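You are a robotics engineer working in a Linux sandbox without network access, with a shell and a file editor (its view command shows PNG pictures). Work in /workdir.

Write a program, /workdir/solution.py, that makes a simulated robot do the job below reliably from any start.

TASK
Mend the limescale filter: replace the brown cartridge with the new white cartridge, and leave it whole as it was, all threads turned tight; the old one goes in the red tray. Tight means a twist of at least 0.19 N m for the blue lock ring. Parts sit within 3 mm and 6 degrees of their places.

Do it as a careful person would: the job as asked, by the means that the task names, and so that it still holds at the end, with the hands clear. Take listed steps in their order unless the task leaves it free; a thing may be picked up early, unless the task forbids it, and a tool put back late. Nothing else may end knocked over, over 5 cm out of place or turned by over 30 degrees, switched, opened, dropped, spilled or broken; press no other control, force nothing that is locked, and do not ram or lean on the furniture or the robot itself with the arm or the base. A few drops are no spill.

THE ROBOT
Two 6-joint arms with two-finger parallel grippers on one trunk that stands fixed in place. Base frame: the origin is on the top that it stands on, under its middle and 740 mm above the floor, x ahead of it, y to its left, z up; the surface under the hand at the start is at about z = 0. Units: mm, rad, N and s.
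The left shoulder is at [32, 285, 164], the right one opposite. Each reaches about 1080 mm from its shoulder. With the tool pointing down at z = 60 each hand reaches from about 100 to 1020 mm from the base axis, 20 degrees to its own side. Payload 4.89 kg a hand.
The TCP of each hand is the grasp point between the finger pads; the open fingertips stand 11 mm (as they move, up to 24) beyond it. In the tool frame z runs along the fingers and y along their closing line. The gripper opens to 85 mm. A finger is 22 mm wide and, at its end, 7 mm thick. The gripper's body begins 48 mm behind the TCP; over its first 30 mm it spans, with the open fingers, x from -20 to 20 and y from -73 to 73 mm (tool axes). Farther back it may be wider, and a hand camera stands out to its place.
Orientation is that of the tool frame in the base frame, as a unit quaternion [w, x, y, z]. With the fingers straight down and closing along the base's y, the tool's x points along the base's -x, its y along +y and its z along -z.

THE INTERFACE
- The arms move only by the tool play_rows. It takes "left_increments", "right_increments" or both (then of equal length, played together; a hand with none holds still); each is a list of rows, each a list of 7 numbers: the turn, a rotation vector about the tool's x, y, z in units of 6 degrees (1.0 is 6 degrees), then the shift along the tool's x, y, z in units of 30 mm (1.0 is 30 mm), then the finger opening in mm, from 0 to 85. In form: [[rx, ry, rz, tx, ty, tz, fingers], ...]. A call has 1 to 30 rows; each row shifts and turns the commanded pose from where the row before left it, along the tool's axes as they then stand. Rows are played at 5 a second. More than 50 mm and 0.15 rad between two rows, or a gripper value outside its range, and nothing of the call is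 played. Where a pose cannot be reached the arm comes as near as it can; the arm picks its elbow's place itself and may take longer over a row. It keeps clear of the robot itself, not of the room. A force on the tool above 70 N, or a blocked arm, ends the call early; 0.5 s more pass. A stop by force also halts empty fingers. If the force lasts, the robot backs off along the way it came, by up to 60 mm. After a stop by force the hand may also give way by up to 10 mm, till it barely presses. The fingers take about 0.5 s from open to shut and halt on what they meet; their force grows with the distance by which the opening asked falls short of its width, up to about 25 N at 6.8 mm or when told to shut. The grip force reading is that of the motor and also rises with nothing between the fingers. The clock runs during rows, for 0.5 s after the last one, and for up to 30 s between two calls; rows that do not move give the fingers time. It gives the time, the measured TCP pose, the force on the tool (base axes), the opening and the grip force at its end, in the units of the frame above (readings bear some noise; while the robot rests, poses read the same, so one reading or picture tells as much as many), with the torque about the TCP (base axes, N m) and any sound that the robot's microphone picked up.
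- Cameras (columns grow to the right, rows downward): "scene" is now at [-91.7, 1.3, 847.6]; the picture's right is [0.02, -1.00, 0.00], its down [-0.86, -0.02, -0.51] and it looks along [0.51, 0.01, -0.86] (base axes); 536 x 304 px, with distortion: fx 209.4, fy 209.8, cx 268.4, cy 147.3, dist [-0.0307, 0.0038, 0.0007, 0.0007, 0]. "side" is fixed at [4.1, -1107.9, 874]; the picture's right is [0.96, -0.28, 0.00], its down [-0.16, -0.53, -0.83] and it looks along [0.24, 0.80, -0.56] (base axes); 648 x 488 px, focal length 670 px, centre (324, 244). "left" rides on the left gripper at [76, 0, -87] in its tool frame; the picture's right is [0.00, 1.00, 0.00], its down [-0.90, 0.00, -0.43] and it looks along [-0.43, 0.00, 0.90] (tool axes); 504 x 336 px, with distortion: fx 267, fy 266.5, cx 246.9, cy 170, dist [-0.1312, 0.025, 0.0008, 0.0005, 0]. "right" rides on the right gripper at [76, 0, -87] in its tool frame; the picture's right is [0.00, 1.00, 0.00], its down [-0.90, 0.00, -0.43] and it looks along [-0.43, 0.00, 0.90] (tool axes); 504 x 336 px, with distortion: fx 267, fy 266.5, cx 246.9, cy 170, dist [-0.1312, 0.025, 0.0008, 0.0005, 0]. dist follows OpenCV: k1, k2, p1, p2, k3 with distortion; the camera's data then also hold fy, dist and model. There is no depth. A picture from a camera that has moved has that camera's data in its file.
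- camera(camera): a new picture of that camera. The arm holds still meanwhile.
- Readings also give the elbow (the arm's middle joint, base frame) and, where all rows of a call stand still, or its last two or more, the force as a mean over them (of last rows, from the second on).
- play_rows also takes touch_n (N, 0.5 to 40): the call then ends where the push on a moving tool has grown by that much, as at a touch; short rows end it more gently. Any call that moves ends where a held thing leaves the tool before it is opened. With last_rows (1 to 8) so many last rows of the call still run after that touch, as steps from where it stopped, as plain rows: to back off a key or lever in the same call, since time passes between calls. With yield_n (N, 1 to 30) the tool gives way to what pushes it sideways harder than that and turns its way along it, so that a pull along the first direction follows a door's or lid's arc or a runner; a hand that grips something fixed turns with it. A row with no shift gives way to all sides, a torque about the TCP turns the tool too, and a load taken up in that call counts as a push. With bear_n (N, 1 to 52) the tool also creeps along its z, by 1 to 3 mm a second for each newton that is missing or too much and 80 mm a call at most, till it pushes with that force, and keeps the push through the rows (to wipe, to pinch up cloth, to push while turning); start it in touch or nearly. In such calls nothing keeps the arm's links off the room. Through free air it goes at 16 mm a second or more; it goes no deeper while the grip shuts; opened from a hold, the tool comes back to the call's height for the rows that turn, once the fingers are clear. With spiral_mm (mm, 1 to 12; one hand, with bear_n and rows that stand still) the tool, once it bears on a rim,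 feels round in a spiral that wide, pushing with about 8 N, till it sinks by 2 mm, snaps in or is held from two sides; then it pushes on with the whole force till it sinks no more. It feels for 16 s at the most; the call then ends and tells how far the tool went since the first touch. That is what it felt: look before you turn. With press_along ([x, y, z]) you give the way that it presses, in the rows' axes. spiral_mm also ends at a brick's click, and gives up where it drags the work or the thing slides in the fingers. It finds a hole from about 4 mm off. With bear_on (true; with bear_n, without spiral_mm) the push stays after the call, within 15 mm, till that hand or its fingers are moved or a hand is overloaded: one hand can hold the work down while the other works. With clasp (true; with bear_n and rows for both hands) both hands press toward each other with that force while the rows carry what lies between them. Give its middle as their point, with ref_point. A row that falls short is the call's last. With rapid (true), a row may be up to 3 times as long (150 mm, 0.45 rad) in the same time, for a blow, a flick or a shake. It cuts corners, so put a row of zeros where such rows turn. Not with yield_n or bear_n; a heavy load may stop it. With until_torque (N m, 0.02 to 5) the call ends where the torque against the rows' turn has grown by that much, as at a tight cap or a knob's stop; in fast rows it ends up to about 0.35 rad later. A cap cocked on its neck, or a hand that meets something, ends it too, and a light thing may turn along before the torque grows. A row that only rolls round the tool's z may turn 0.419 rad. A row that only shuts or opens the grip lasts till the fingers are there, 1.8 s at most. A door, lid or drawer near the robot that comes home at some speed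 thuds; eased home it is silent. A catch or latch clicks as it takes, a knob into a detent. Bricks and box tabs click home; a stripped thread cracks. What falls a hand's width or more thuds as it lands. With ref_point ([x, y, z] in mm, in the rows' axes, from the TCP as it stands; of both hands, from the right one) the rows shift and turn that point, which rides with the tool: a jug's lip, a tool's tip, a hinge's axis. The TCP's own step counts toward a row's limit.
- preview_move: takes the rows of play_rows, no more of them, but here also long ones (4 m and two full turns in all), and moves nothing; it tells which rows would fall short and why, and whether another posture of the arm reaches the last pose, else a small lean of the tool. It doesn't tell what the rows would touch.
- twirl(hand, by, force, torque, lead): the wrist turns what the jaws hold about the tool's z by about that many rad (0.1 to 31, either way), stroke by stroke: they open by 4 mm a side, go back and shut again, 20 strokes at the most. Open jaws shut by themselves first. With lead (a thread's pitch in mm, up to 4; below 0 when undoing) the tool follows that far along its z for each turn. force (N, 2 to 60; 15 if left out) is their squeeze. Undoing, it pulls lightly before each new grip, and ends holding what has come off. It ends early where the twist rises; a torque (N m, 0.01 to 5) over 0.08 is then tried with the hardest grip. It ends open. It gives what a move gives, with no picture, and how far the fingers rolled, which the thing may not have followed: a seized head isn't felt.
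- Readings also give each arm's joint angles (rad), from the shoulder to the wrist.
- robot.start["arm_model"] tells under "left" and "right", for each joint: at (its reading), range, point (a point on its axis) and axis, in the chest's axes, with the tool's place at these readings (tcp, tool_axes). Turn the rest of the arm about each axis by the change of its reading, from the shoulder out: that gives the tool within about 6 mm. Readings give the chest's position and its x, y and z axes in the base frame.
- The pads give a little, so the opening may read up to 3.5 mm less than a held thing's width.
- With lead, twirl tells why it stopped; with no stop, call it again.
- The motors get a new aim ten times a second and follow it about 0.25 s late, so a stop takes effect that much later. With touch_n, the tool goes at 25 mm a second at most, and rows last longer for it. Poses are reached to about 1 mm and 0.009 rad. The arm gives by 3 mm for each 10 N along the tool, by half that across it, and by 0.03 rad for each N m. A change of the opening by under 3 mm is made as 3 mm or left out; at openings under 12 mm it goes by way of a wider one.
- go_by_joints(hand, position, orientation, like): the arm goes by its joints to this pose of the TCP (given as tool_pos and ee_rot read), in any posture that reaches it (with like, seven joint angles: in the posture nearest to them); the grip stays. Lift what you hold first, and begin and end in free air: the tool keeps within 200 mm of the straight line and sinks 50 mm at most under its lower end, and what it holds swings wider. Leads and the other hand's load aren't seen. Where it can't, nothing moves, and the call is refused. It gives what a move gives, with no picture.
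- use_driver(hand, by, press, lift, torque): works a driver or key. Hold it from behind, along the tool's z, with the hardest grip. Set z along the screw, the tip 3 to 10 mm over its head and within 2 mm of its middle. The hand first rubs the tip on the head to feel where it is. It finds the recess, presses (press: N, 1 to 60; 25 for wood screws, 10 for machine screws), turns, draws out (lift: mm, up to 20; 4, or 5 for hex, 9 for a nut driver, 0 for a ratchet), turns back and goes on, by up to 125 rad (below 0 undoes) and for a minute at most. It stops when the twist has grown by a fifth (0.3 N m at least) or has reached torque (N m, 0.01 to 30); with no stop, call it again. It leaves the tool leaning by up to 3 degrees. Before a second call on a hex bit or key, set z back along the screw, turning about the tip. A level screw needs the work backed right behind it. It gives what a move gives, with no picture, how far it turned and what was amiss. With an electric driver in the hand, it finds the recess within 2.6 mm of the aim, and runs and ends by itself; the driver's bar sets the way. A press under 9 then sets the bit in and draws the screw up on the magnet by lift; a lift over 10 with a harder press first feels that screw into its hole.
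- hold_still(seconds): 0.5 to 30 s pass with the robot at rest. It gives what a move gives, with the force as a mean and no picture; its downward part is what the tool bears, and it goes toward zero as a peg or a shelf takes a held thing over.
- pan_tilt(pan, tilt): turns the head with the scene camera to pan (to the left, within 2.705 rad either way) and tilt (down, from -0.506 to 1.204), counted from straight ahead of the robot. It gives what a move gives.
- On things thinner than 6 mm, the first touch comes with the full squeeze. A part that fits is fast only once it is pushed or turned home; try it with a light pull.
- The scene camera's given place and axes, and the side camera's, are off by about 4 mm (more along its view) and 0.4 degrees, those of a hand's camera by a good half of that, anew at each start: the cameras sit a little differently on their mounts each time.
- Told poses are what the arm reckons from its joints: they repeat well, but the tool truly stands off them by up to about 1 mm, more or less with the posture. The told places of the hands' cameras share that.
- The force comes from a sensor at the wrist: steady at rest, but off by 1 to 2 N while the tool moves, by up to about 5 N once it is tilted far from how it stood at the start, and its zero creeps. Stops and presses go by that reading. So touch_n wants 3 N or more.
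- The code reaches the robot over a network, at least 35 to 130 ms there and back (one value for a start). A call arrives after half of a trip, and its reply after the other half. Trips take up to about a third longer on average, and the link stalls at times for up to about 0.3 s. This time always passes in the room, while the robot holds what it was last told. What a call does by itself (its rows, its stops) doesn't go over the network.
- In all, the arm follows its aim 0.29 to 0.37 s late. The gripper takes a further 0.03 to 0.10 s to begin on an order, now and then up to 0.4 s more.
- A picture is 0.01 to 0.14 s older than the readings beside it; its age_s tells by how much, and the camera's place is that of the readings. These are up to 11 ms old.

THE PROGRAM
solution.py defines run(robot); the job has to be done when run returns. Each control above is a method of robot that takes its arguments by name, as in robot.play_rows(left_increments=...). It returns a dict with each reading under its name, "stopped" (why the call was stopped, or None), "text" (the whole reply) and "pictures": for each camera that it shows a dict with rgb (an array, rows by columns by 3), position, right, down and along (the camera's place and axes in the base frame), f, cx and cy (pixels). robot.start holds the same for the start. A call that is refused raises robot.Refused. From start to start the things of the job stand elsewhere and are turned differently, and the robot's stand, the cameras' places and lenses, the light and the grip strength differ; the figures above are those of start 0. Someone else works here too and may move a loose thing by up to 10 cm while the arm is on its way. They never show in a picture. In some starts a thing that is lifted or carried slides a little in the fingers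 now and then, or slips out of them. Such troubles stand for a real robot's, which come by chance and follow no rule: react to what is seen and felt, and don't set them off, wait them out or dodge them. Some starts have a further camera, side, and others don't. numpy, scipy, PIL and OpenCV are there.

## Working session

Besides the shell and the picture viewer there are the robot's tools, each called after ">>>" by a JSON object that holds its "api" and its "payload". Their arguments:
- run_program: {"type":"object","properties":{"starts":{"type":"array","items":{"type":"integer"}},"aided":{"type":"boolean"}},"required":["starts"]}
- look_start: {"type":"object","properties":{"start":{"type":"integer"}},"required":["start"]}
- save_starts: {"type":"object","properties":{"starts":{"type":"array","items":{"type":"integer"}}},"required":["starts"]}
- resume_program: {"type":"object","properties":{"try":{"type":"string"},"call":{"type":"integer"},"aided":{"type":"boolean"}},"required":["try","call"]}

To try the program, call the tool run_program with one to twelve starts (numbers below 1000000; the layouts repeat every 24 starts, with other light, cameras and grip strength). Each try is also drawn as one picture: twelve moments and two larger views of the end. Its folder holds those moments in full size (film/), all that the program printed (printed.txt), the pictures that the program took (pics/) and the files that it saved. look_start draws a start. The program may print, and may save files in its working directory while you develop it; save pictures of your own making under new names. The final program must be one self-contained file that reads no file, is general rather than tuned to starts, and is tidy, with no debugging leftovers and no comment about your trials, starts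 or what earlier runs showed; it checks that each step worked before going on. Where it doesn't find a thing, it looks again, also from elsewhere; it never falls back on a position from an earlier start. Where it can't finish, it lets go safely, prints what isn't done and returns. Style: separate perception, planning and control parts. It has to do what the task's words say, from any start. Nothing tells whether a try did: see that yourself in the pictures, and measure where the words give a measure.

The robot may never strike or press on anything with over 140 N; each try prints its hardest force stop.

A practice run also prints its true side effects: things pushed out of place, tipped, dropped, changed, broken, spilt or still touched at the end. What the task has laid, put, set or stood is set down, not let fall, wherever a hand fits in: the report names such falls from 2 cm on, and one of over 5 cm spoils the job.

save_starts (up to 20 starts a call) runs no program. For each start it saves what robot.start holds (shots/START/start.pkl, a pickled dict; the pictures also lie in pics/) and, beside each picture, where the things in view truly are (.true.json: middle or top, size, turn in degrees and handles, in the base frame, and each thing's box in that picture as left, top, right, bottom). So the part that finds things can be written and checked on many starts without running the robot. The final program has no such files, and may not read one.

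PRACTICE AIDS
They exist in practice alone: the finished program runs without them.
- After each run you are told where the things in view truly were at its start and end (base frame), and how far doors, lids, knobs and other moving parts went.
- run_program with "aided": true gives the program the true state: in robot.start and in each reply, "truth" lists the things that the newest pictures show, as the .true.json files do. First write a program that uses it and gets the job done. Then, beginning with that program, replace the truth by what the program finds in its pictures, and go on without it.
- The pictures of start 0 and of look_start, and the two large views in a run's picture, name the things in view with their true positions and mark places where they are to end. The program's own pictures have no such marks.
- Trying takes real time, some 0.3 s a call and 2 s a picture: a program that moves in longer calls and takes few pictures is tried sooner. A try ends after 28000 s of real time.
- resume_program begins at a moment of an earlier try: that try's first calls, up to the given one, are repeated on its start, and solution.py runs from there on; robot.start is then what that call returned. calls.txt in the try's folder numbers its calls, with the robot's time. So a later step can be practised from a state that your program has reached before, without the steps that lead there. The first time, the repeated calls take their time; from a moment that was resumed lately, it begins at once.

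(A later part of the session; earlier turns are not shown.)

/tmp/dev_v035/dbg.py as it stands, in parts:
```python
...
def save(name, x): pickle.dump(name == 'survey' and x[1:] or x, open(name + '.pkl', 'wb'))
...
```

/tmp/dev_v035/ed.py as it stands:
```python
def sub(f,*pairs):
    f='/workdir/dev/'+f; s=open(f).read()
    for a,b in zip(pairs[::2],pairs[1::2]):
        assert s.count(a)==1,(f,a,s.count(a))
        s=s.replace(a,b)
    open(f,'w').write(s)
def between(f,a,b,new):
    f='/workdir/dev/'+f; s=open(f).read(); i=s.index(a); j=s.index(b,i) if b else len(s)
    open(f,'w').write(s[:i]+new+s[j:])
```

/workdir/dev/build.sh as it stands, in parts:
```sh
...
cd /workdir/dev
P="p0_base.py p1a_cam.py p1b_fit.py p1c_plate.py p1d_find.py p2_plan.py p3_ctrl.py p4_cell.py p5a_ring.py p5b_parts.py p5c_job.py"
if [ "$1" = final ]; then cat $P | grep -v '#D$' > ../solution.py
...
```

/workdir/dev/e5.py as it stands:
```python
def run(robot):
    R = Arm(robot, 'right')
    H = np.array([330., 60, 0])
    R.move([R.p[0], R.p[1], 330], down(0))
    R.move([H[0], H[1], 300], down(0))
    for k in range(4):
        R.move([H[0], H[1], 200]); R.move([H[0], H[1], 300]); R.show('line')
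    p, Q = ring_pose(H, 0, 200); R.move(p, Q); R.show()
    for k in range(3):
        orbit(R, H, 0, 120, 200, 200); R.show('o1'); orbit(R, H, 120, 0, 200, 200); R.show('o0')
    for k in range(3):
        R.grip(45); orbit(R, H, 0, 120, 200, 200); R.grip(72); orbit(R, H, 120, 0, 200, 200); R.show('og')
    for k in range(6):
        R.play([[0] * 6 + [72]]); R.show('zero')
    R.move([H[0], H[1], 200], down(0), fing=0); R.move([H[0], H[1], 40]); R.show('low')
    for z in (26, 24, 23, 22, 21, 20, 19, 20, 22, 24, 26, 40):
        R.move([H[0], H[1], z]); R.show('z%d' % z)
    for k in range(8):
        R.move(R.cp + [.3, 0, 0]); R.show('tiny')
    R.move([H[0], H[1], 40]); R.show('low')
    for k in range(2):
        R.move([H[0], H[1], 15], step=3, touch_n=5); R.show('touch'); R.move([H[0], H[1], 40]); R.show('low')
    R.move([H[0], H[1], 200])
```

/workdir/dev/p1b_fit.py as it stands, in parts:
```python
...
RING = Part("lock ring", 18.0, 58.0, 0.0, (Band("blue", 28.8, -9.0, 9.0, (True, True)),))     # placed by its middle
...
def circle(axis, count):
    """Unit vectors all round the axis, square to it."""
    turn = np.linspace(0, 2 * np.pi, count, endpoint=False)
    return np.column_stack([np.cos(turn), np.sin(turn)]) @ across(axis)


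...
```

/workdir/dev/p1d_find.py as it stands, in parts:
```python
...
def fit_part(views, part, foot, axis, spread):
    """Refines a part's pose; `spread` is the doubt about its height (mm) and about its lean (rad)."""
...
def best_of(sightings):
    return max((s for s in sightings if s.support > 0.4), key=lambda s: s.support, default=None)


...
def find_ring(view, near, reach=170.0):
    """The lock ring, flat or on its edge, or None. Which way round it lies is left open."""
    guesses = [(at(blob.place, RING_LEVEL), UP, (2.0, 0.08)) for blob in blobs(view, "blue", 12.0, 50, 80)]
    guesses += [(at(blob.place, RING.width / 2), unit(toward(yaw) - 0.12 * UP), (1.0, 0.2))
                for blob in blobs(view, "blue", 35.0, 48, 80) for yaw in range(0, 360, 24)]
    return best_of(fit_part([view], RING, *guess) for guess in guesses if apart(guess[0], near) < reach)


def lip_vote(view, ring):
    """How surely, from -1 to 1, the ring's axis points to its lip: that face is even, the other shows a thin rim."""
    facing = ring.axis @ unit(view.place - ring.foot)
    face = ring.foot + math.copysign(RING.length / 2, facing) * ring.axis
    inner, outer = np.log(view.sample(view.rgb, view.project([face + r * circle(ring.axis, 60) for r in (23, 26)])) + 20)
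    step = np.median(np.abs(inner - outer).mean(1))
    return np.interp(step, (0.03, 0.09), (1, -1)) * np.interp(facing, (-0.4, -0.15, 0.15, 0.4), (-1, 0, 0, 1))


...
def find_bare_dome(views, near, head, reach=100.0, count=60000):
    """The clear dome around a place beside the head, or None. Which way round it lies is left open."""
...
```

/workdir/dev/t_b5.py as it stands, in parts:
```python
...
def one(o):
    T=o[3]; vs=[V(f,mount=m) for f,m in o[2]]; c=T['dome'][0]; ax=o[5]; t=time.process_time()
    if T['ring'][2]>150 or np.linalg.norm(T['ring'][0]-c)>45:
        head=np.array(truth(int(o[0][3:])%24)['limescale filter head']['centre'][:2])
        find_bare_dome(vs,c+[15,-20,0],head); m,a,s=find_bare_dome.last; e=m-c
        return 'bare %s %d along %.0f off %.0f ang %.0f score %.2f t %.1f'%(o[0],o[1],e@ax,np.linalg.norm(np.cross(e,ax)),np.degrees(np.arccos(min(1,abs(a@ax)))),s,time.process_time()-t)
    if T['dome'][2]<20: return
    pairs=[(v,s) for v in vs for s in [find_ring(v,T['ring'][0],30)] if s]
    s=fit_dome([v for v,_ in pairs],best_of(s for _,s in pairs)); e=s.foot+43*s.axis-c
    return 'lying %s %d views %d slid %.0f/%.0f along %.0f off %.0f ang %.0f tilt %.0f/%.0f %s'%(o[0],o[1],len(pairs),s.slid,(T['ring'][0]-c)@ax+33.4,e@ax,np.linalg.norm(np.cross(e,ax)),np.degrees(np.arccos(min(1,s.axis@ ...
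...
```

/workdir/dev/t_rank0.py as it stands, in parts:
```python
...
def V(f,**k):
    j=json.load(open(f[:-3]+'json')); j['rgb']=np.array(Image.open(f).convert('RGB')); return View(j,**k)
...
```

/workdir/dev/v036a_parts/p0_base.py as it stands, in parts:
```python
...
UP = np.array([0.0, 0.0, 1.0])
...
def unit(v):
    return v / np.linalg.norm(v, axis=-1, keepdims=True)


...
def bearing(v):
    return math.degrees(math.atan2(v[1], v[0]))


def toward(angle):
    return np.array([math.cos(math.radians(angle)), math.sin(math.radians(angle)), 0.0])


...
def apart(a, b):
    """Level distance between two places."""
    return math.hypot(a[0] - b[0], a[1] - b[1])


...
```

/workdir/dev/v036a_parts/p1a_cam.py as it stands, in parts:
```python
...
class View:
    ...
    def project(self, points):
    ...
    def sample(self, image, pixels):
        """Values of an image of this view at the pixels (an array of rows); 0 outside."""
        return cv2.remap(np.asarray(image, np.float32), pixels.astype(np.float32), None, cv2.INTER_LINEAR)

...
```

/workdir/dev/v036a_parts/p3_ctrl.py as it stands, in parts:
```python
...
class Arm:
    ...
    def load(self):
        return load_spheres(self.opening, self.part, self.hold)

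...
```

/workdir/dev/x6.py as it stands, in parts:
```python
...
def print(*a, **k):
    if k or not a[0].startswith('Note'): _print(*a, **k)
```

View /tmp/m.png

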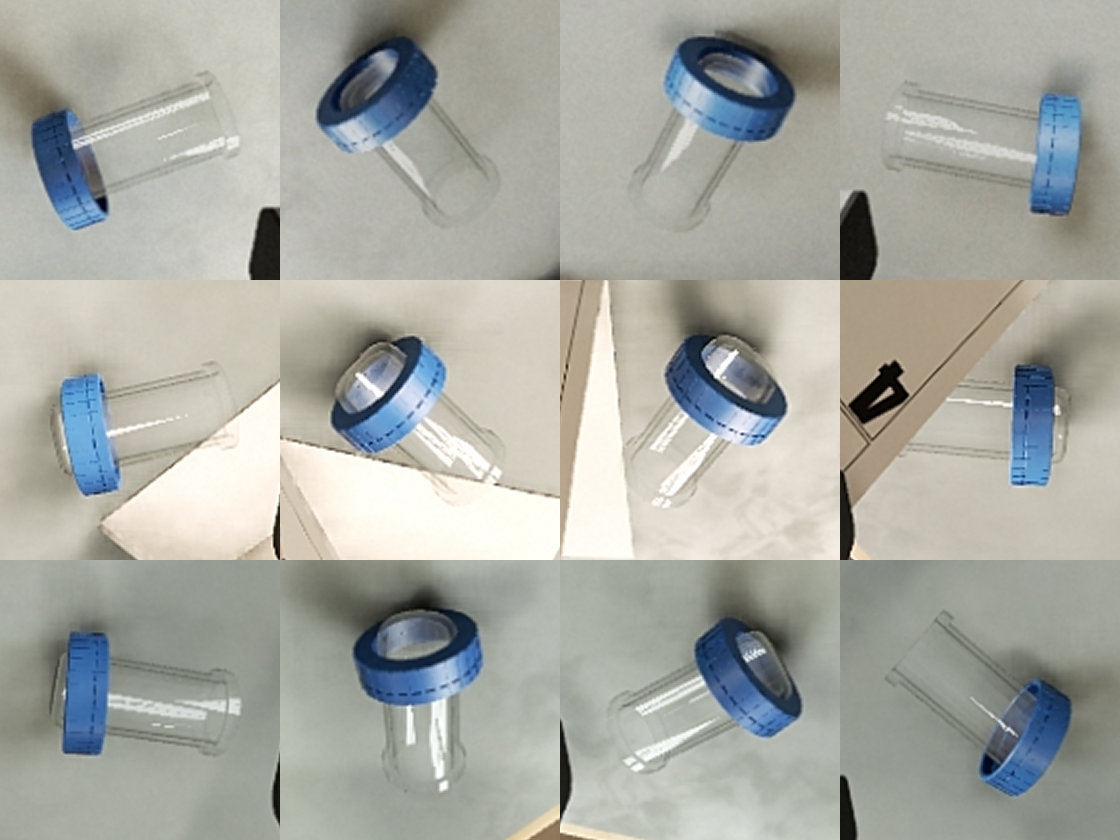

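```bash
cd /workdir/dev && cat > t_b6.py <<'E'
exec(open('/workdir/dev/t_dd.py').read())
import multiprocessing as mp
cv2.setNumThreads(0)
B=pickle.load(open('/tmp/B2.pkl','rb'))
def one(o):
    T=o[3]; vs=[V(f,mount=m) for f,m in o[2]]; c=T['dome'][0]; ax=o[5]
    if T['ring'][2]>150: ax=-UP
    elif np.linalg.norm(T['ring'][0]-c)>45: return []
    pairs=[(v,s) for v in vs for s in [find_ring(v,T['ring'][0],30)] if s]
    if not pairs: print('no ring',o[:2]); return []
    r=best_of(s for _,s in pairs); r=fit_part([v for v,_ in pairs],RING,r.foot,r.axis,(3.0,0.2)); a=r.axis*np.sign(r.axis@ax); out=[]
    for v,_ in pairs:
        facing=a@unit(v.place-r.foot)
        if abs(facing)<0.2: continue
        face=r.foot+math.copysign(9,facing)*a
        out.append((o[0][3:],o[1],T['ring'][2],facing,v.sample(v.rgb,v.project([face+q*circle(a,60) for q in np.arange(16,32.1,.5)]))))
    return out
R=[x for r in mp.Pool(2).map(one,B) for x in r]; pickle.dump(R,open('/tmp/lip.pkl','wb'))
E
OMP_NUM_THREADS=1 python3 t_b6.py; cat > t_b7.py <<'E'
import pickle,numpy as np
from scipy import ndimage
from PIL import Image
R=pickle.load(open('/tmp/lip.pkl','rb'))
def step(p,ri,ro,off,sm,q):
    i,o=np.log(p[[int((ri-16)*2),int((ro-16)*2)]]+off)
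    return np.quantile(np.abs(ndimage.uniform_filter1d(i-o,sm,0,mode='wrap')).mean(1),q)
for par in [(23,26,20,1,.5),(23,26,40,7,.5),(23.5,26,40,7,.5),(23,26.5,40,7,.5),(23.5,26.5,40,7,.5),(24,26.5,40,7,.5),(23,26,40,7,.3),(23.5,26.5,40,7,.3),(23.5,26.5,20,7,.3),(23.5,27,40,7,.3)]:
    S=np.array([step(r[4],*par) for r in R]); lip=np.array([r[3]>0 for r in R]); edge=np.array([40<r[2]<140 for r in R])
    print(par,*['%s %s'%(n,(1000*np.quantile(S[m],qs)).astype(int)) for n,m,qs in (('lipE',lip&edge,[.5,.9,1]),('mouthE',~lip&edge,[0,.1,.5]),('lipF',lip&~edge,[.5,.9,1]),('mouthF',~lip&~edge,[0,.1,.5]))])
L=[r for r in R if 40<r[2]<140]; L.sort(key=lambda r:-r[3])
W=Image.new('RGB',(8*185,6*105))
for k,r in enumerate(L[:48]): W.paste(Image.fromarray(np.clip(r[4]*1.6,0,255).astype(np.uint8)).resize((180,99)),((k%8)*185,(k//8)*105))
W.save('/tmp/m.png'); print([(r[0],r[1],round(r[3],1)) for r in L])
E
python3 t_b7.py
```

```text
(23, 26, 20, 1, 0.5) lipE [41 60 68] mouthE [ 76 122 197] lipF [17 21 27] mouthF [ 50  83 131]
(23, 26, 40, 7, 0.5) lipE [31 45 55] mouthE [ 61  87 141] lipF [12 17 27] mouthF [ 30  60 102]
(23.5, 26, 40, 7, 0.5) lipE [25 36 42] mouthE [ 56  76 131] lipF [10 16 24] mouthF [32 54 92]
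(23, 26.5, 40, 7, 0.5) lipE [37 59 65] mouthE [ 77 106 168] lipF [16 27 36] mouthF [ 56  71 110]
(23.5, 26.5, 40, 7, 0.5) lipE [32 50 58] mouthE [ 69  96 156] lipF [15 25 28] mouthF [ 50  72 106]
(24, 26.5, 40, 7, 0.5) lipE [29 46 53] mouthE [ 61  86 138] lipF [14 21 25] mouthF [ 46  66 106]
(23, 26, 40, 7, 0.3) lipE [19 28 31] mouthE [18 55 80] lipF [ 7 11 13] mouthF [25 37 65]
(23.5, 26.5, 40, 7, 0.3) lipE [22 33 38] mouthE [19 57 87] lipF [10 15 17] mouthF [31 42 65]
(23.5, 26.5, 20, 7, 0.3) lipE [28 44 51] mouthE [ 24  72 118] lipF [11 17 20] mouthF [35 49 74]
(23.5, 27, 40, 7, 0.3) lipE [33 47 63] mouthE [ 22  60 108] lipF [17 23 33] mouthF [31 56 92]
[('131', 538, np.float64(0.5)), ('124', 444, np.float64(0.5)), ('122', 600, np.float64(0.5)), ('128', 410, np.float64(0.5)), ('122', 457, np.float64(0.5)), ('124', 533, np.float64(0.4)), ('121', 522, np.float64(0.4)), ('130', 502, np.float64(0.4)), ('121', 441, np.float64(0.4)), ('125', 614, np.float64(0.4)), ('121', 666, np.float64(0.4)), ('124', 444, np.float64(0.4)), ('122', 600, np.float64(0.4)), ('125', 614, np.float64(0.4)), ('121', 522, np.float64(0.3)), ('130', 502, np.float64(0.3)), ('124', 533, np.float64(0.3)), ('131', 538, np.float64(0.3)), ('122', 508, np.float64(0.3)), ('143', 371, np.float64(0.2)), ('122', 508, np.float64(-0.2)), ('120', 418, np.float64(-0.3)), ('131', 538, np.float64(-0.3)), ('128', 410, np.float64(-0.3)), ('121', 666, np.float64(-0.3)), ('143', 371, np.float64(-0.4)), ('120', 418, np.float64(-0.4)), ('122', 457, np.float64(-0.4)), ('121', 441, np.float64(-0.4)), ('121', 388, np.float64(-0.4)), ('128', 410, np.float64(-0.4)), ('122', 457, np.float64(-0.5)), ('121', 522, np.float64(-0.5)), ('121', 388, np.float64(-0.5)), ('122', 508, np.float64(-0.5)), ('121', 441, np.float64(-0.5)), ('143',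 371, np.float64(-0.5)), ('124', 533, np.float64(-0.5)), ('130', 502, np.float64(-0.5)), ('132', 405, np.float64(-0.5)), ('121', 666, np.float64(-0.5)), ('120', 418, np.float64(-0.6)), ('132', 405, np.float64(-0.7))]
```

View /tmp/m.png

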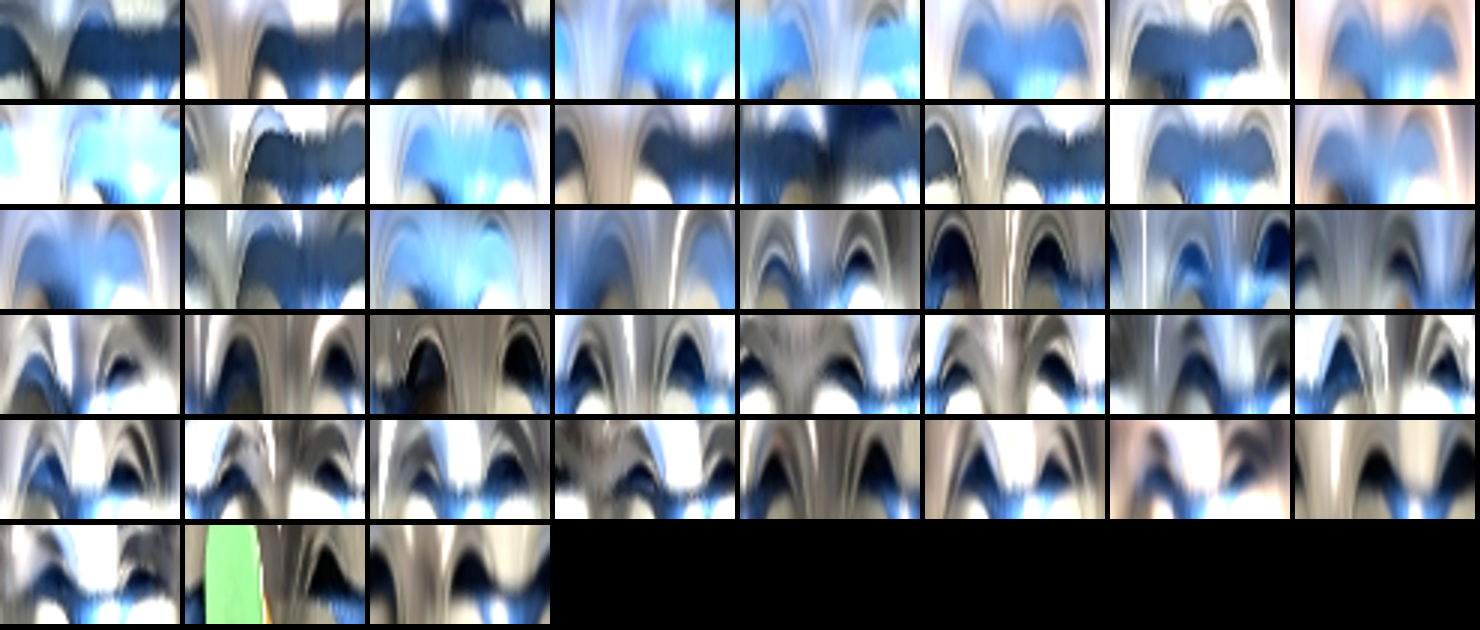

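```bash
cd /workdir/dev && python3 - <<'E'
from ed import *
sub('p1d_find.py','''for r in (23, 26)])) + 20)
    step = np.median(np.abs(inner - outer).mean(1))
    return np.interp(step, (0.03, 0.09), (1, -1))''','''for r in (23.5, 26)])) + 40)
    step = np.median(np.abs(ndimage.uniform_filter1d(inner - outer, 7, 0, mode="wrap")).mean(1)) * math.sqrt(abs(facing))
    return np.interp(step, (0.015, 0.045), (1, -1))''')
s=open('t_b5.py').read()
s=s.replace("""        return 'bare""","""        f=[]
        for k in range(3):
            p=c+190*toward(bearing(T['ring'][0]-c)+70*(k-1)); find_bare_dome(vs,p,head,80,30000); f.append('%.2f'%find_bare_dome.last[2]+'(%.0f)'%apart(find_bare_dome.last[0],head))
        return ' '.join(f)+' bare""")
open('/tmp/t.py','w').write(s)
E
OMP_NUM_THREADS=1 python3 /tmp/t.py | cut -c1-110; cat sim.py
```

```text
0.06(298) 0.19(227) 0.09(264) bare 037121 906 along 0 off 3 ang 1 score 0.26 t 9.5
0.07(333) 0.16(368) 0.12(354) bare 037121 856 along 4 off 2 ang 5 score 0.32 t 9.2
0.07(357) 0.13(179) 0.12(75) bare 037132 541 along 0 off 19 ang 20 score 0.32 t 9.0
0.08(214) 0.14(60) 0.11(234) bare 037121 623 along 1 off 3 ang 2 score 0.23 t 9.3
0.11(101) 0.10(231) 0.17(278) bare 037143 653 along 11 off 5 ang 14 score 0.30 t 9.5
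0.11(182) 0.18(59) 0.13(85) bare 037122 652 along 3 off 3 ang 4 score 0.32 t 9.8
0.11(295) 0.15(231) 0.14(138) bare 037127 380 along 5 off 5 ang 10 score 0.23 t 9.7
0.12(229) 0.09(329) 0.16(275) bare 037143 600 along -8 off 17 ang 2 score 0.35 t 9.6
0.12(307) 0.16(43) 0.15(42) bare 037132 592 along 3 off 1 ang 2 score 0.51 t 9.2
0.13(49) 0.14(49) 0.08(184) bare 037130 705 along -1 off 2 ang 10 score 0.36 t 8.9
0.13(61) 0.13(42) 0.07(205) bare 037130 747 along -3 off 4 ang 6 score 0.37 t 9.4
0.14(173) 0.14(41) 0.12(146) bare 037123 433 along -1 off 3 ang 13 score 0.28 t 9.7
0.15(338) 0.19(64) 0.11(47) bare 037122 697 along 2 off 6 ang 8 score 0.37 t 9.5
0.15(41) 0.18(45) 0.12(213) bare 037128 511 along -1 off 2 ang 2 score 0.47 t 9.2
0.15(42) 0.15(227) 0.17(280) bare 037143 555 along -2 off 2 ang 6 score 0.43 t 9.2
0.15(58) 0.05(199) 0.14(334) bare 037130 452 along -4 off 3 ang 5 score 0.30 t 9.3
0.16(173) 0.15(55) 0.13(149) bare 037123 473 along -4 off 1 ang 5 score 0.36 t 9.9
0.18(360) 0.17(121) 0.14(41) bare 037127 428 along 1 off 2 ang 0 score 0.42 t 9.5
0.19(46) 0.21(123) 0.10(402) bare 037143 706 along -4 off 5 ang 11 score 0.37 t 9.6
lying 037120 418 views 4 slid 2/14 along 12 off 0 ang 3 tilt 103/100 ['0.0', '-1.0', '0.5', '0.7']
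lying 037121 388 views 4 slid 4/4 along -1 off 1 ang 5 tilt 95/99 ['0.2', '0.9', '1.0', '0.0']
lying 037121 441 views 4 slid 2/1 along -1 off 2 ang 4 tilt 96/98 ['0.6', '0.0', '1.0', '0.7']
lying 037121 522 views 4 slid 14/11 along -3 off 1 ang 6 tilt 95/100 ['0.7', '0.7', '0.0', '1.0']
lying 037121 666 views 4 slid 4/1 along -3 off 2 ang 3 tilt 98/98 ['0.3', '0.5', '0.1', '1.0']
lying 037122 457 views 4 slid 18/14 along -4 off 0 ang 4 tilt 98/101 ['0.9', '1.0', '0.0', '1.0']
lying 037122 508 views 4 slid 4/6 along 1 off 3 ang 1 tilt 98/99 ['0.2', '0.5', '1.0', '0.0']
lying 037122 600 views 4 slid 70/71 along 0 off 3 ang 4 tilt 88/86 ['0.0', '-1.0', '-0.5', '0.0']
lying 037124 444 views 4 slid 4/4 along 1 off 2 ang 3 tilt 96/99 ['-0.1', '0.4', '0.7', '0.0']
lying 037124 533 views 4 slid 12/13 along 1 off 1 ang 1 tilt 100/101 ['1.0', '0.2', '-0.0', '1.0']
lying 037125 614 views 4 slid 70/59 along -12 off 1 ang 1 tilt 84/85 ['0.0', '0.8', '-0.5', '0.0']
lying 037128 410 views 4 slid 4/3 along -0 off 2 ang 2 tilt 100/98 ['0.8', '0.0', '1.0', '0.0']
lying 037130 502 views 4 slid 2/3 along 0 off 0 ang 2 tilt 96/98 ['0.5', '0.3', '0.0', '1.0']
lying 037131 538 views 4 slid 60/63 along 2 off 0 ang 4 tilt 84/86 ['0.0', '-1.0', '0.1', '-0.4']
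lying 037132 405 views 4 slid 26/26 along 0 off 2 ang 1 tilt 103/103 ['0.3', '0.9', '1.0', '0.0']
lying 037143 371 views 4 slid 20/16 along -4 off 2 ang 6 tilt 95/101 ['0.0', '0.7', '0.7', '0.2']
"""Kinematic stand-in for the robot: exercises planning and job logic on random layouts."""
import sys,pickle,glob,json,time,traceback
P="p0_base p1a_cam p1b_fit p1c_plate p1d_find p2_plan p3_ctrl p4_cell p5a_ring p5b_parts p5c_job".split()
src=''.join(open('/workdir/dev/%s.py'%f).read() for f in P)
src='\n'.join(l for l in src.split('\n') if not l.endswith('#D'))
open('/tmp/simsrc.py','w').write(src); exec(compile(src,'/tmp/simsrc.py','exec'))
np.set_printoptions(precision=0,suppress=True,linewidth=200)
M=np.array([[0,1,0],[-.902,0,-.431],[-.431,0,.902]])
import os; FAR=os.environ.get('FAR')
TOPS={}
for f in sorted(glob.glob('/workdir/runs/*/survey.pkl')):
    TOPS[int(f.split('start')[1].split('/')[0])%24]=pickle.load(open(f,'rb'))[-1]
def truth(k):
    T={}
    for f in glob.glob('/workdir/shots/%d/pics/*.true.json'%k):
        j=json.load(open(f))
        for t in (j if isinstance(j,list) else j.get('things',[])): T[t['name']]=t
    return T
class Fake:
    class Refused(Exception): pass
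    def __init__(s,seed,p_slip,p_move,verbose):
        s.r=r=np.random.default_rng(seed); s.verbose=verbose; s.k=k=r.choice([k for k in TOPS if k!=14]); T=truth(k)
        s.start=pickle.load(open('/workdir/shots/%d/start.pkl'%k,'rb')); tops=TOPS[k]
        for n,rad in (('limescale filter head',90),('white cartridge',55)):
            tops=tops[np.linalg.norm(tops[:,:2]-T[n]['centre'][:2],axis=1)>rad]
        s.tops=tops[~((tops[:,2]<60)&(tops[:,1]<-60)&(tops[:,0]<470)&(tops[:,1]>-400))]
        s.solid=cKDTree(s.tops[:,:2]); s.parts={}; s.head=s.tray=None
        s.head=s.spot((110,460),(-130,110),80); s.yaw=r.uniform(-180,180)
        s.tray=s.spot((200,400),(-320,-130),85,far=165)
        xy=s.spot((100,400),(100,320),25,far=115)
        s.parts={OLD:(at(s.head,SEAT_Z),UP),DOME:(at(s.head,SEAT_Z),UP),NEW:s.lying(NEW,xy) if r.random()<.4 else (at(xy,8),UP)}
        s.ring=0.; s.arm={}; s.t=0; s.calls=0; s.p_slip,s.p_move=p_slip,p_move; s.events=[]; s.moves=1; s.slips=2
        for side in SIDES:
            w,x,y,z=s.start[side+'_ee_rot']
            s.arm[side]=dict(p=np.array(s.start[side+'_tool_pos'],float),A=Rotation.from_quat([x,y,z,w]).as_matrix(),w=85.,held=None)
        L=T['limescale filter leaflet']; c=np.array(L['centre'])*(1,1,0); u,v=toward(L['yaw']),toward(L['yaw']+90); s.leaf_gap=(999,)
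        s.leaf=cKDTree([c+a*u+(v0+(62-v0)*h/265)*v+h*UP for a in np.arange(-210,211,7) for h in np.linspace(0,265,40) for v0 in (-95,96)])
        s.links={side:Linkage(s.start,side) for side in SIDES}
        s.desc='L%d head %s %.0f tray %s new %s %s'%(k,s.head,s.yaw,s.tray,xy,'up' if s.parts[NEW][1][2]>.9 else 'lying %.0f'%bearing(s.parts[NEW][1]))
    def free(s,xy,rad,far,but=None):
        others=[(s.head,far-0)]*(s.head is not None and but!='head')+[(s.tray,rad+80)]*(s.tray is not None and but!='tray')+[(f+a*p.length/2,rad+45) for p,(f,a) in s.parts.items() if p is not but and not (but=='head' and apart(f,s.head)<1)]
        return s.solid.query(xy[:2])[0]>rad+10 and all(apart(xy,o)>d for o,d in others) and apart(xy,(0,0))>rad+55 and min(apart(xy,(60,420)),apart(xy,(60,-420)))>rad+110 and 60<xy[0]<720
    def spot(s,xs,ys,rad,far=0):
        for _ in range(2000):
            xy=np.array([s.r.uniform(*xs),s.r.uniform(*ys)])
            if s.free(xy,rad,far): return xy
        raise RuntimeError('no layout')
    def near(s,xy,lo,hi,rad,far,but):
        for i in range(3000):
            q=np.array(xy[:2])+toward(s.r.uniform(0,360))[:2]*s.r.uniform(lo,hi+i//10)
            if s.free(q,rad,far,but): return q
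    def lying(s,part,xy):
        a=toward(s.r.uniform(-180,180))
        if part is DOME: a=unit(a-DOME_DROOP*UP); return at(xy,28.8)-unit(a*(1,1,0))*33-9.6*a,a
        return at(xy,14)-a*38,a
    def say(s,*a):
        s.events.append(' '.join(map(str,a)))
        if s.verbose: print('      *',s.calls,*a)
    def reply(s,stopped=None,text=''):
        d=dict(stopped=stopped,text=text,time=s.t); s.calls+=1
        if s.calls>3000: raise RuntimeError('endless')
        for side,a in s.arm.items():
            x,y,z,w=Rotation.from_matrix(a['A']).as_quat(); tq=.45*(a['held']=='ring' and s.ring<=0 and s.closing)
            d.update({side+'_ee_rot':[w,x,y,z],side+'_tool_pos':a['p'].copy(),side+'_force':[0,0,0],side+'_wrist_torque':[0,0,tq],side+'_opening':a['w']})
        return d
    closing=False; slid=0.
    def support(s,foot): return SEAT_Z if apart(foot,s.head)<3 else TRAY_FLOOR if apart(foot,s.tray)<50 else 0.
    def lowest(s,part,f,a):
        r=part.width/2*math.sqrt(max(0,1-a[2]**2)); return min(f[2],(f+a*part.length)[2])-r
    def play_rows(s,touch_n=None,until_torque=None,**k):
        side='left' if 'left_increments' in k else 'right'; a=s.arm[side]; rows=k[side+'_increments']
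        if s.moves and len(rows)>5 and s.calls>100 and s.r.random()<s.p_move: s.disturb()
        slip_at=s.r.integers(len(rows)) if s.slips and len(rows)>2 and not touch_n and s.r.random()<s.p_slip else -1
        for i,row in enumerate(rows):
            s.t+=.2; p0,A0=a['p'],a['A']
            assert np.linalg.norm(row[3:6])*30<50.1 and np.linalg.norm(row[:3])*6<8.6,row
            a['p']=p0+A0@(np.array(row[3:6])*30); a['A']=A0@Rotation.from_rotvec(np.radians(np.array(row[:3])*6)).as_matrix()
            h=a['held']
            q=Pose(a['p'],bearing(a['A'][:,1])-90,math.degrees(math.atan2(a['A'][2,0],-a['A'][2,2]))); sp=np.concatenate(s.links[side].spheres([q],load_spheres(a['w']))[:3],1)[0]
            g=s.leaf.query(sp[:,:3])[0]-sp[:,3]
            if g.min()<s.leaf_gap[0]: s.leaf_gap=(round(g.min()),s.calls,side,int(g.argmin()),q.p,round(q.yaw),round(q.tilt))
            if h=='ring':
                d=wrap(bearing(a['A'][:,1])-bearing(A0[:,1])); s.ring=min(1080,max(0,s.ring+d)); s.closing|=d<-1
            elif h:
                part,f,ax=h; f,ax=a['p']+a['A']@f,a['A']@ax; s.parts[part]=(f,ax); low=s.lowest(part,f,ax)-s.support(f)
                if touch_n and low<0 and a['p'][2]<p0[2]:
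                    a['p']=a['p']-low*UP; s.parts[part]=(f-low*UP,ax); return s.reply('touch')
                if i==slip_at and low>5:
                    s.slips-=1; q=s.near(f,*((150,330) if FAR and s.r.random()<.7 else (0,60)),30,100,part); s.parts[part]=s.lying(part,q) if s.r.random()<.7 else (at(q,19.2),-UP) if part is DOME and s.r.random()<.6 else (at(q,0),UP); s.slid=s.r.uniform(0,36)
                    a['held']=None; a['w']=row[6]; s.say('slip',part.name[:5],q,'lying %.0f'%bearing(s.parts[part][1]) if s.parts[part][1][2]<.9 else 'up'); return s.reply('left the tool')
            if h and row[6]>a['w']:
                if h!='ring':
                    part=h[0]; f,ax=s.parts[part]
                    if ax[2]>.95: s.parts[part]=(at(f,s.support(f)),UP)
                    else:
                        m=f+ax*part.length/2; b=unit(ax*(1,1,0))
                        if part is DOME: b=unit(b-DOME_DROOP*UP); s.parts[part]=(at(f+9.6*ax,28.8)-9.6*b,b)
                        else: s.parts[part]=(at(m,14)-38*b,b)
                a['held']=None
            if not a['held']:
                if row[6]<a['w']:
                    if abs(row[6]-49)<.1 and apart(a['p'],s.head)<12: a['held']='ring'; a['w']=57.; continue
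                    for part in (DOME,NEW,OLD):
                        f,ax=s.parts[part]; end=abs(ax@a['A'][:,1])>.7; w=part.length if end else part.width
                        d=a['p']-f; al=d@ax
                        if ax[2]<-.9: w,al=58,5
                        if abs(row[6]-(w-9))<.1 and 0<al<part.length and np.linalg.norm(d-al*ax)<25:
                            a['held']=(part,a['A'].T@(f-a['p']),a['A'].T@ax); a['w']=w-1; break
                if not a['held']: a['w']=row[6]
        s.t+=.5
        return s.reply()
    def disturb(s):
        held=[a['held'] for a in s.arm.values() if a['held']]
        if any(a['p'][2]<130 for a in s.arm.values()): return
        names=['tray','head']+[p for p in s.parts if apart(s.parts[p][0],s.head)>1 and apart(s.parts[p][0],s.tray)>60 and not any(h[0] is p for h in held if h!='ring')]
        n=names[s.r.integers(len(names))]; s.moves-=1
        if n in('tray','head'):
            old=getattr(s,n); q=s.near(old,40,100,80,165,n)
            if q is None: return
            for p,(f,a) in s.parts.items():
                if apart(f,old)<50 and f[2]<45: s.parts[p]=(f+at(q-old,0),a)
            setattr(s,n,q)
        else:
            f,a=s.parts[n]; q=s.near(f,40,100,30,115,n); s.parts[n]=(at(q,f[2] if a[2]<.9 else 0),a)
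        s.say('moved',getattr(n,'name',n)[:5],q)
    def preview_move(s,**k): return dict(text='')
    def hold_still(s,seconds): s.t+=seconds; return s.reply()
    def pan_tilt(s,**k): return s.reply()
    def camera(s,camera):
        s.calls+=1; a=s.arm.get(camera) or s.arm['left']; ax=M@a['A'].T
        pic=dict(rgb=np.zeros((336,504,3),np.uint8),f=267,cx=247,cy=170,position=a['p']+a['A']@(76,0,-87),right=ax[0],down=ax[1],along=ax[2])
        return dict(pictures={camera:pic})
def sees(view,pts): return view.shows(pts).all() and view.place[2]<620
def f_part(view,part,near,reach=170):
    f,a=R.parts[part]
    if any(x['held'] and x['held'][0] is part for x in R.arm.values()): return None
    return Sighting(f,a,.8) if apart(f,near)<reach and sees(view,[f,f+a*part.length]) else None
find_cartridge=f_part
def find_ring(view,near,reach=170):
    s=f_part(view,DOME,near,reach+12); return s and s._replace(foot=s.foot+9.6*s.axis)
def fit_dome(views,ring): return Sighting(*R.parts[DOME],.8,R.slid*(abs(ring.axis[2])<.9))
def find_standing_dome(view,near,reach=170,z=0): return f_part(view,DOME,near) if R.parts[DOME][1][2]>.9 else None
def find_plate(view,near,half=190):
    return Plate(R.head.copy(),R.yaw,np.arange(4),None) if apart(near,R.head)<half and view.shows(on_plate(R.head,R.yaw,PLATE_HOLES,5)).sum()>=3 else None
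def fit_plate(views,plates,with_mount=False): return plates[0],np.zeros(6),.3
def find_tray(view,near,reach=220): return Blob(at(R.tray,30),130,130) if apart(near,R.tray)<reach and sees(view,[at(R.tray,30)+65*toward(a) for a in range(0,360,90)]) else None
def foot_height(view,part,xy,guess):
    f,a=R.parts[part]; return (f[2]+(R.ring/180 if part is DOME else 0),.8) if apart(f,xy)<3 and a[2]>.9 else (0,0)
def find_in_hand(view,part,place,axes,hold): return hold
def stereo_points(*a): return np.zeros((0,3))
def height_map(points):
    extra=[(*R.tray+65*toward(a)[:2],30) for a in range(0,360,15)]+[(*(f+a*l)[:2],(f+a*l)[2]+10) for p,(f,a) in R.parts.items() for l in (0,p.length)]
    tops=np.vstack([R.tops,extra]); return np.vstack([tops,whole_panels(tops,14.)])
def likely_places(views,tops,patches):
    colour,z=patches[0][:2]
    if views[0] is not R.seen[0]: R.seen=(views[0],dict(brass=R.head.copy(),red=R.tray.copy(),**{p.bands[0].colour:f for p,(f,a) in R.parts.items()}))
    return [at(R.seen[1][colour],z)]
def bare_share(view,xy,radius):
    if not view.shows([at(xy,0)+radius*toward(a) for a in range(0,360,90)]).all(): return None
    return float(R.solid.query(xy[:2])[0]>radius)
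if __name__=='__main__':
    lo,hi,ps,pm=int(sys.argv[1]),int(sys.argv[2]),float(sys.argv[3]),float(sys.argv[4]); verbose=len(sys.argv)>5
    import builtins; bad=0
    if verbose:
        for cls,names in ((Handler,'pick_up stand_up put_on_table put_on_head put_in_tray draw_out recover find_part set_down'),(Cell,'use survey')):
            for n in names.split():
                def w(f,n):
                    def g(self,*a,**k):
                        builtins.print(R.calls,n,[getattr(x,'name',x if isinstance(x,(str,np.ndarray)) else '') for x in a],k); return f(self,*a,**k)
                    return g
                setattr(cls,n,w(getattr(cls,n),n))
    for seed in range(lo,hi):
        try: R=Fake(seed,ps,pm,verbose)
        except RuntimeError: continue
        R.seen=(None,); out=[]; print=lambda *a:out.append(' '.join(map(str,a))); t=time.time()
        try: run(R)
        except Exception: out.append(traceback.format_exc()[-700:])
        print=builtins.print
        ok=out[-1:]==['Done.'] and apart(R.parts[NEW][0],R.head)<1 and apart(R.parts[DOME][0],R.head)<1 and apart(R.parts[OLD][0],R.tray)<50 and R.ring<1
        bad+=not ok
        print(seed,'ok ' if ok else 'BAD','%d calls %.0fs cpu %.0fs'%(R.calls,R.t,time.time()-t),'L%d leaf'%R.k,*R.leaf_gap,*([] if ok and not verbose else [R.desc,R.events,out]),flush=True)
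    print('bad',bad)
```

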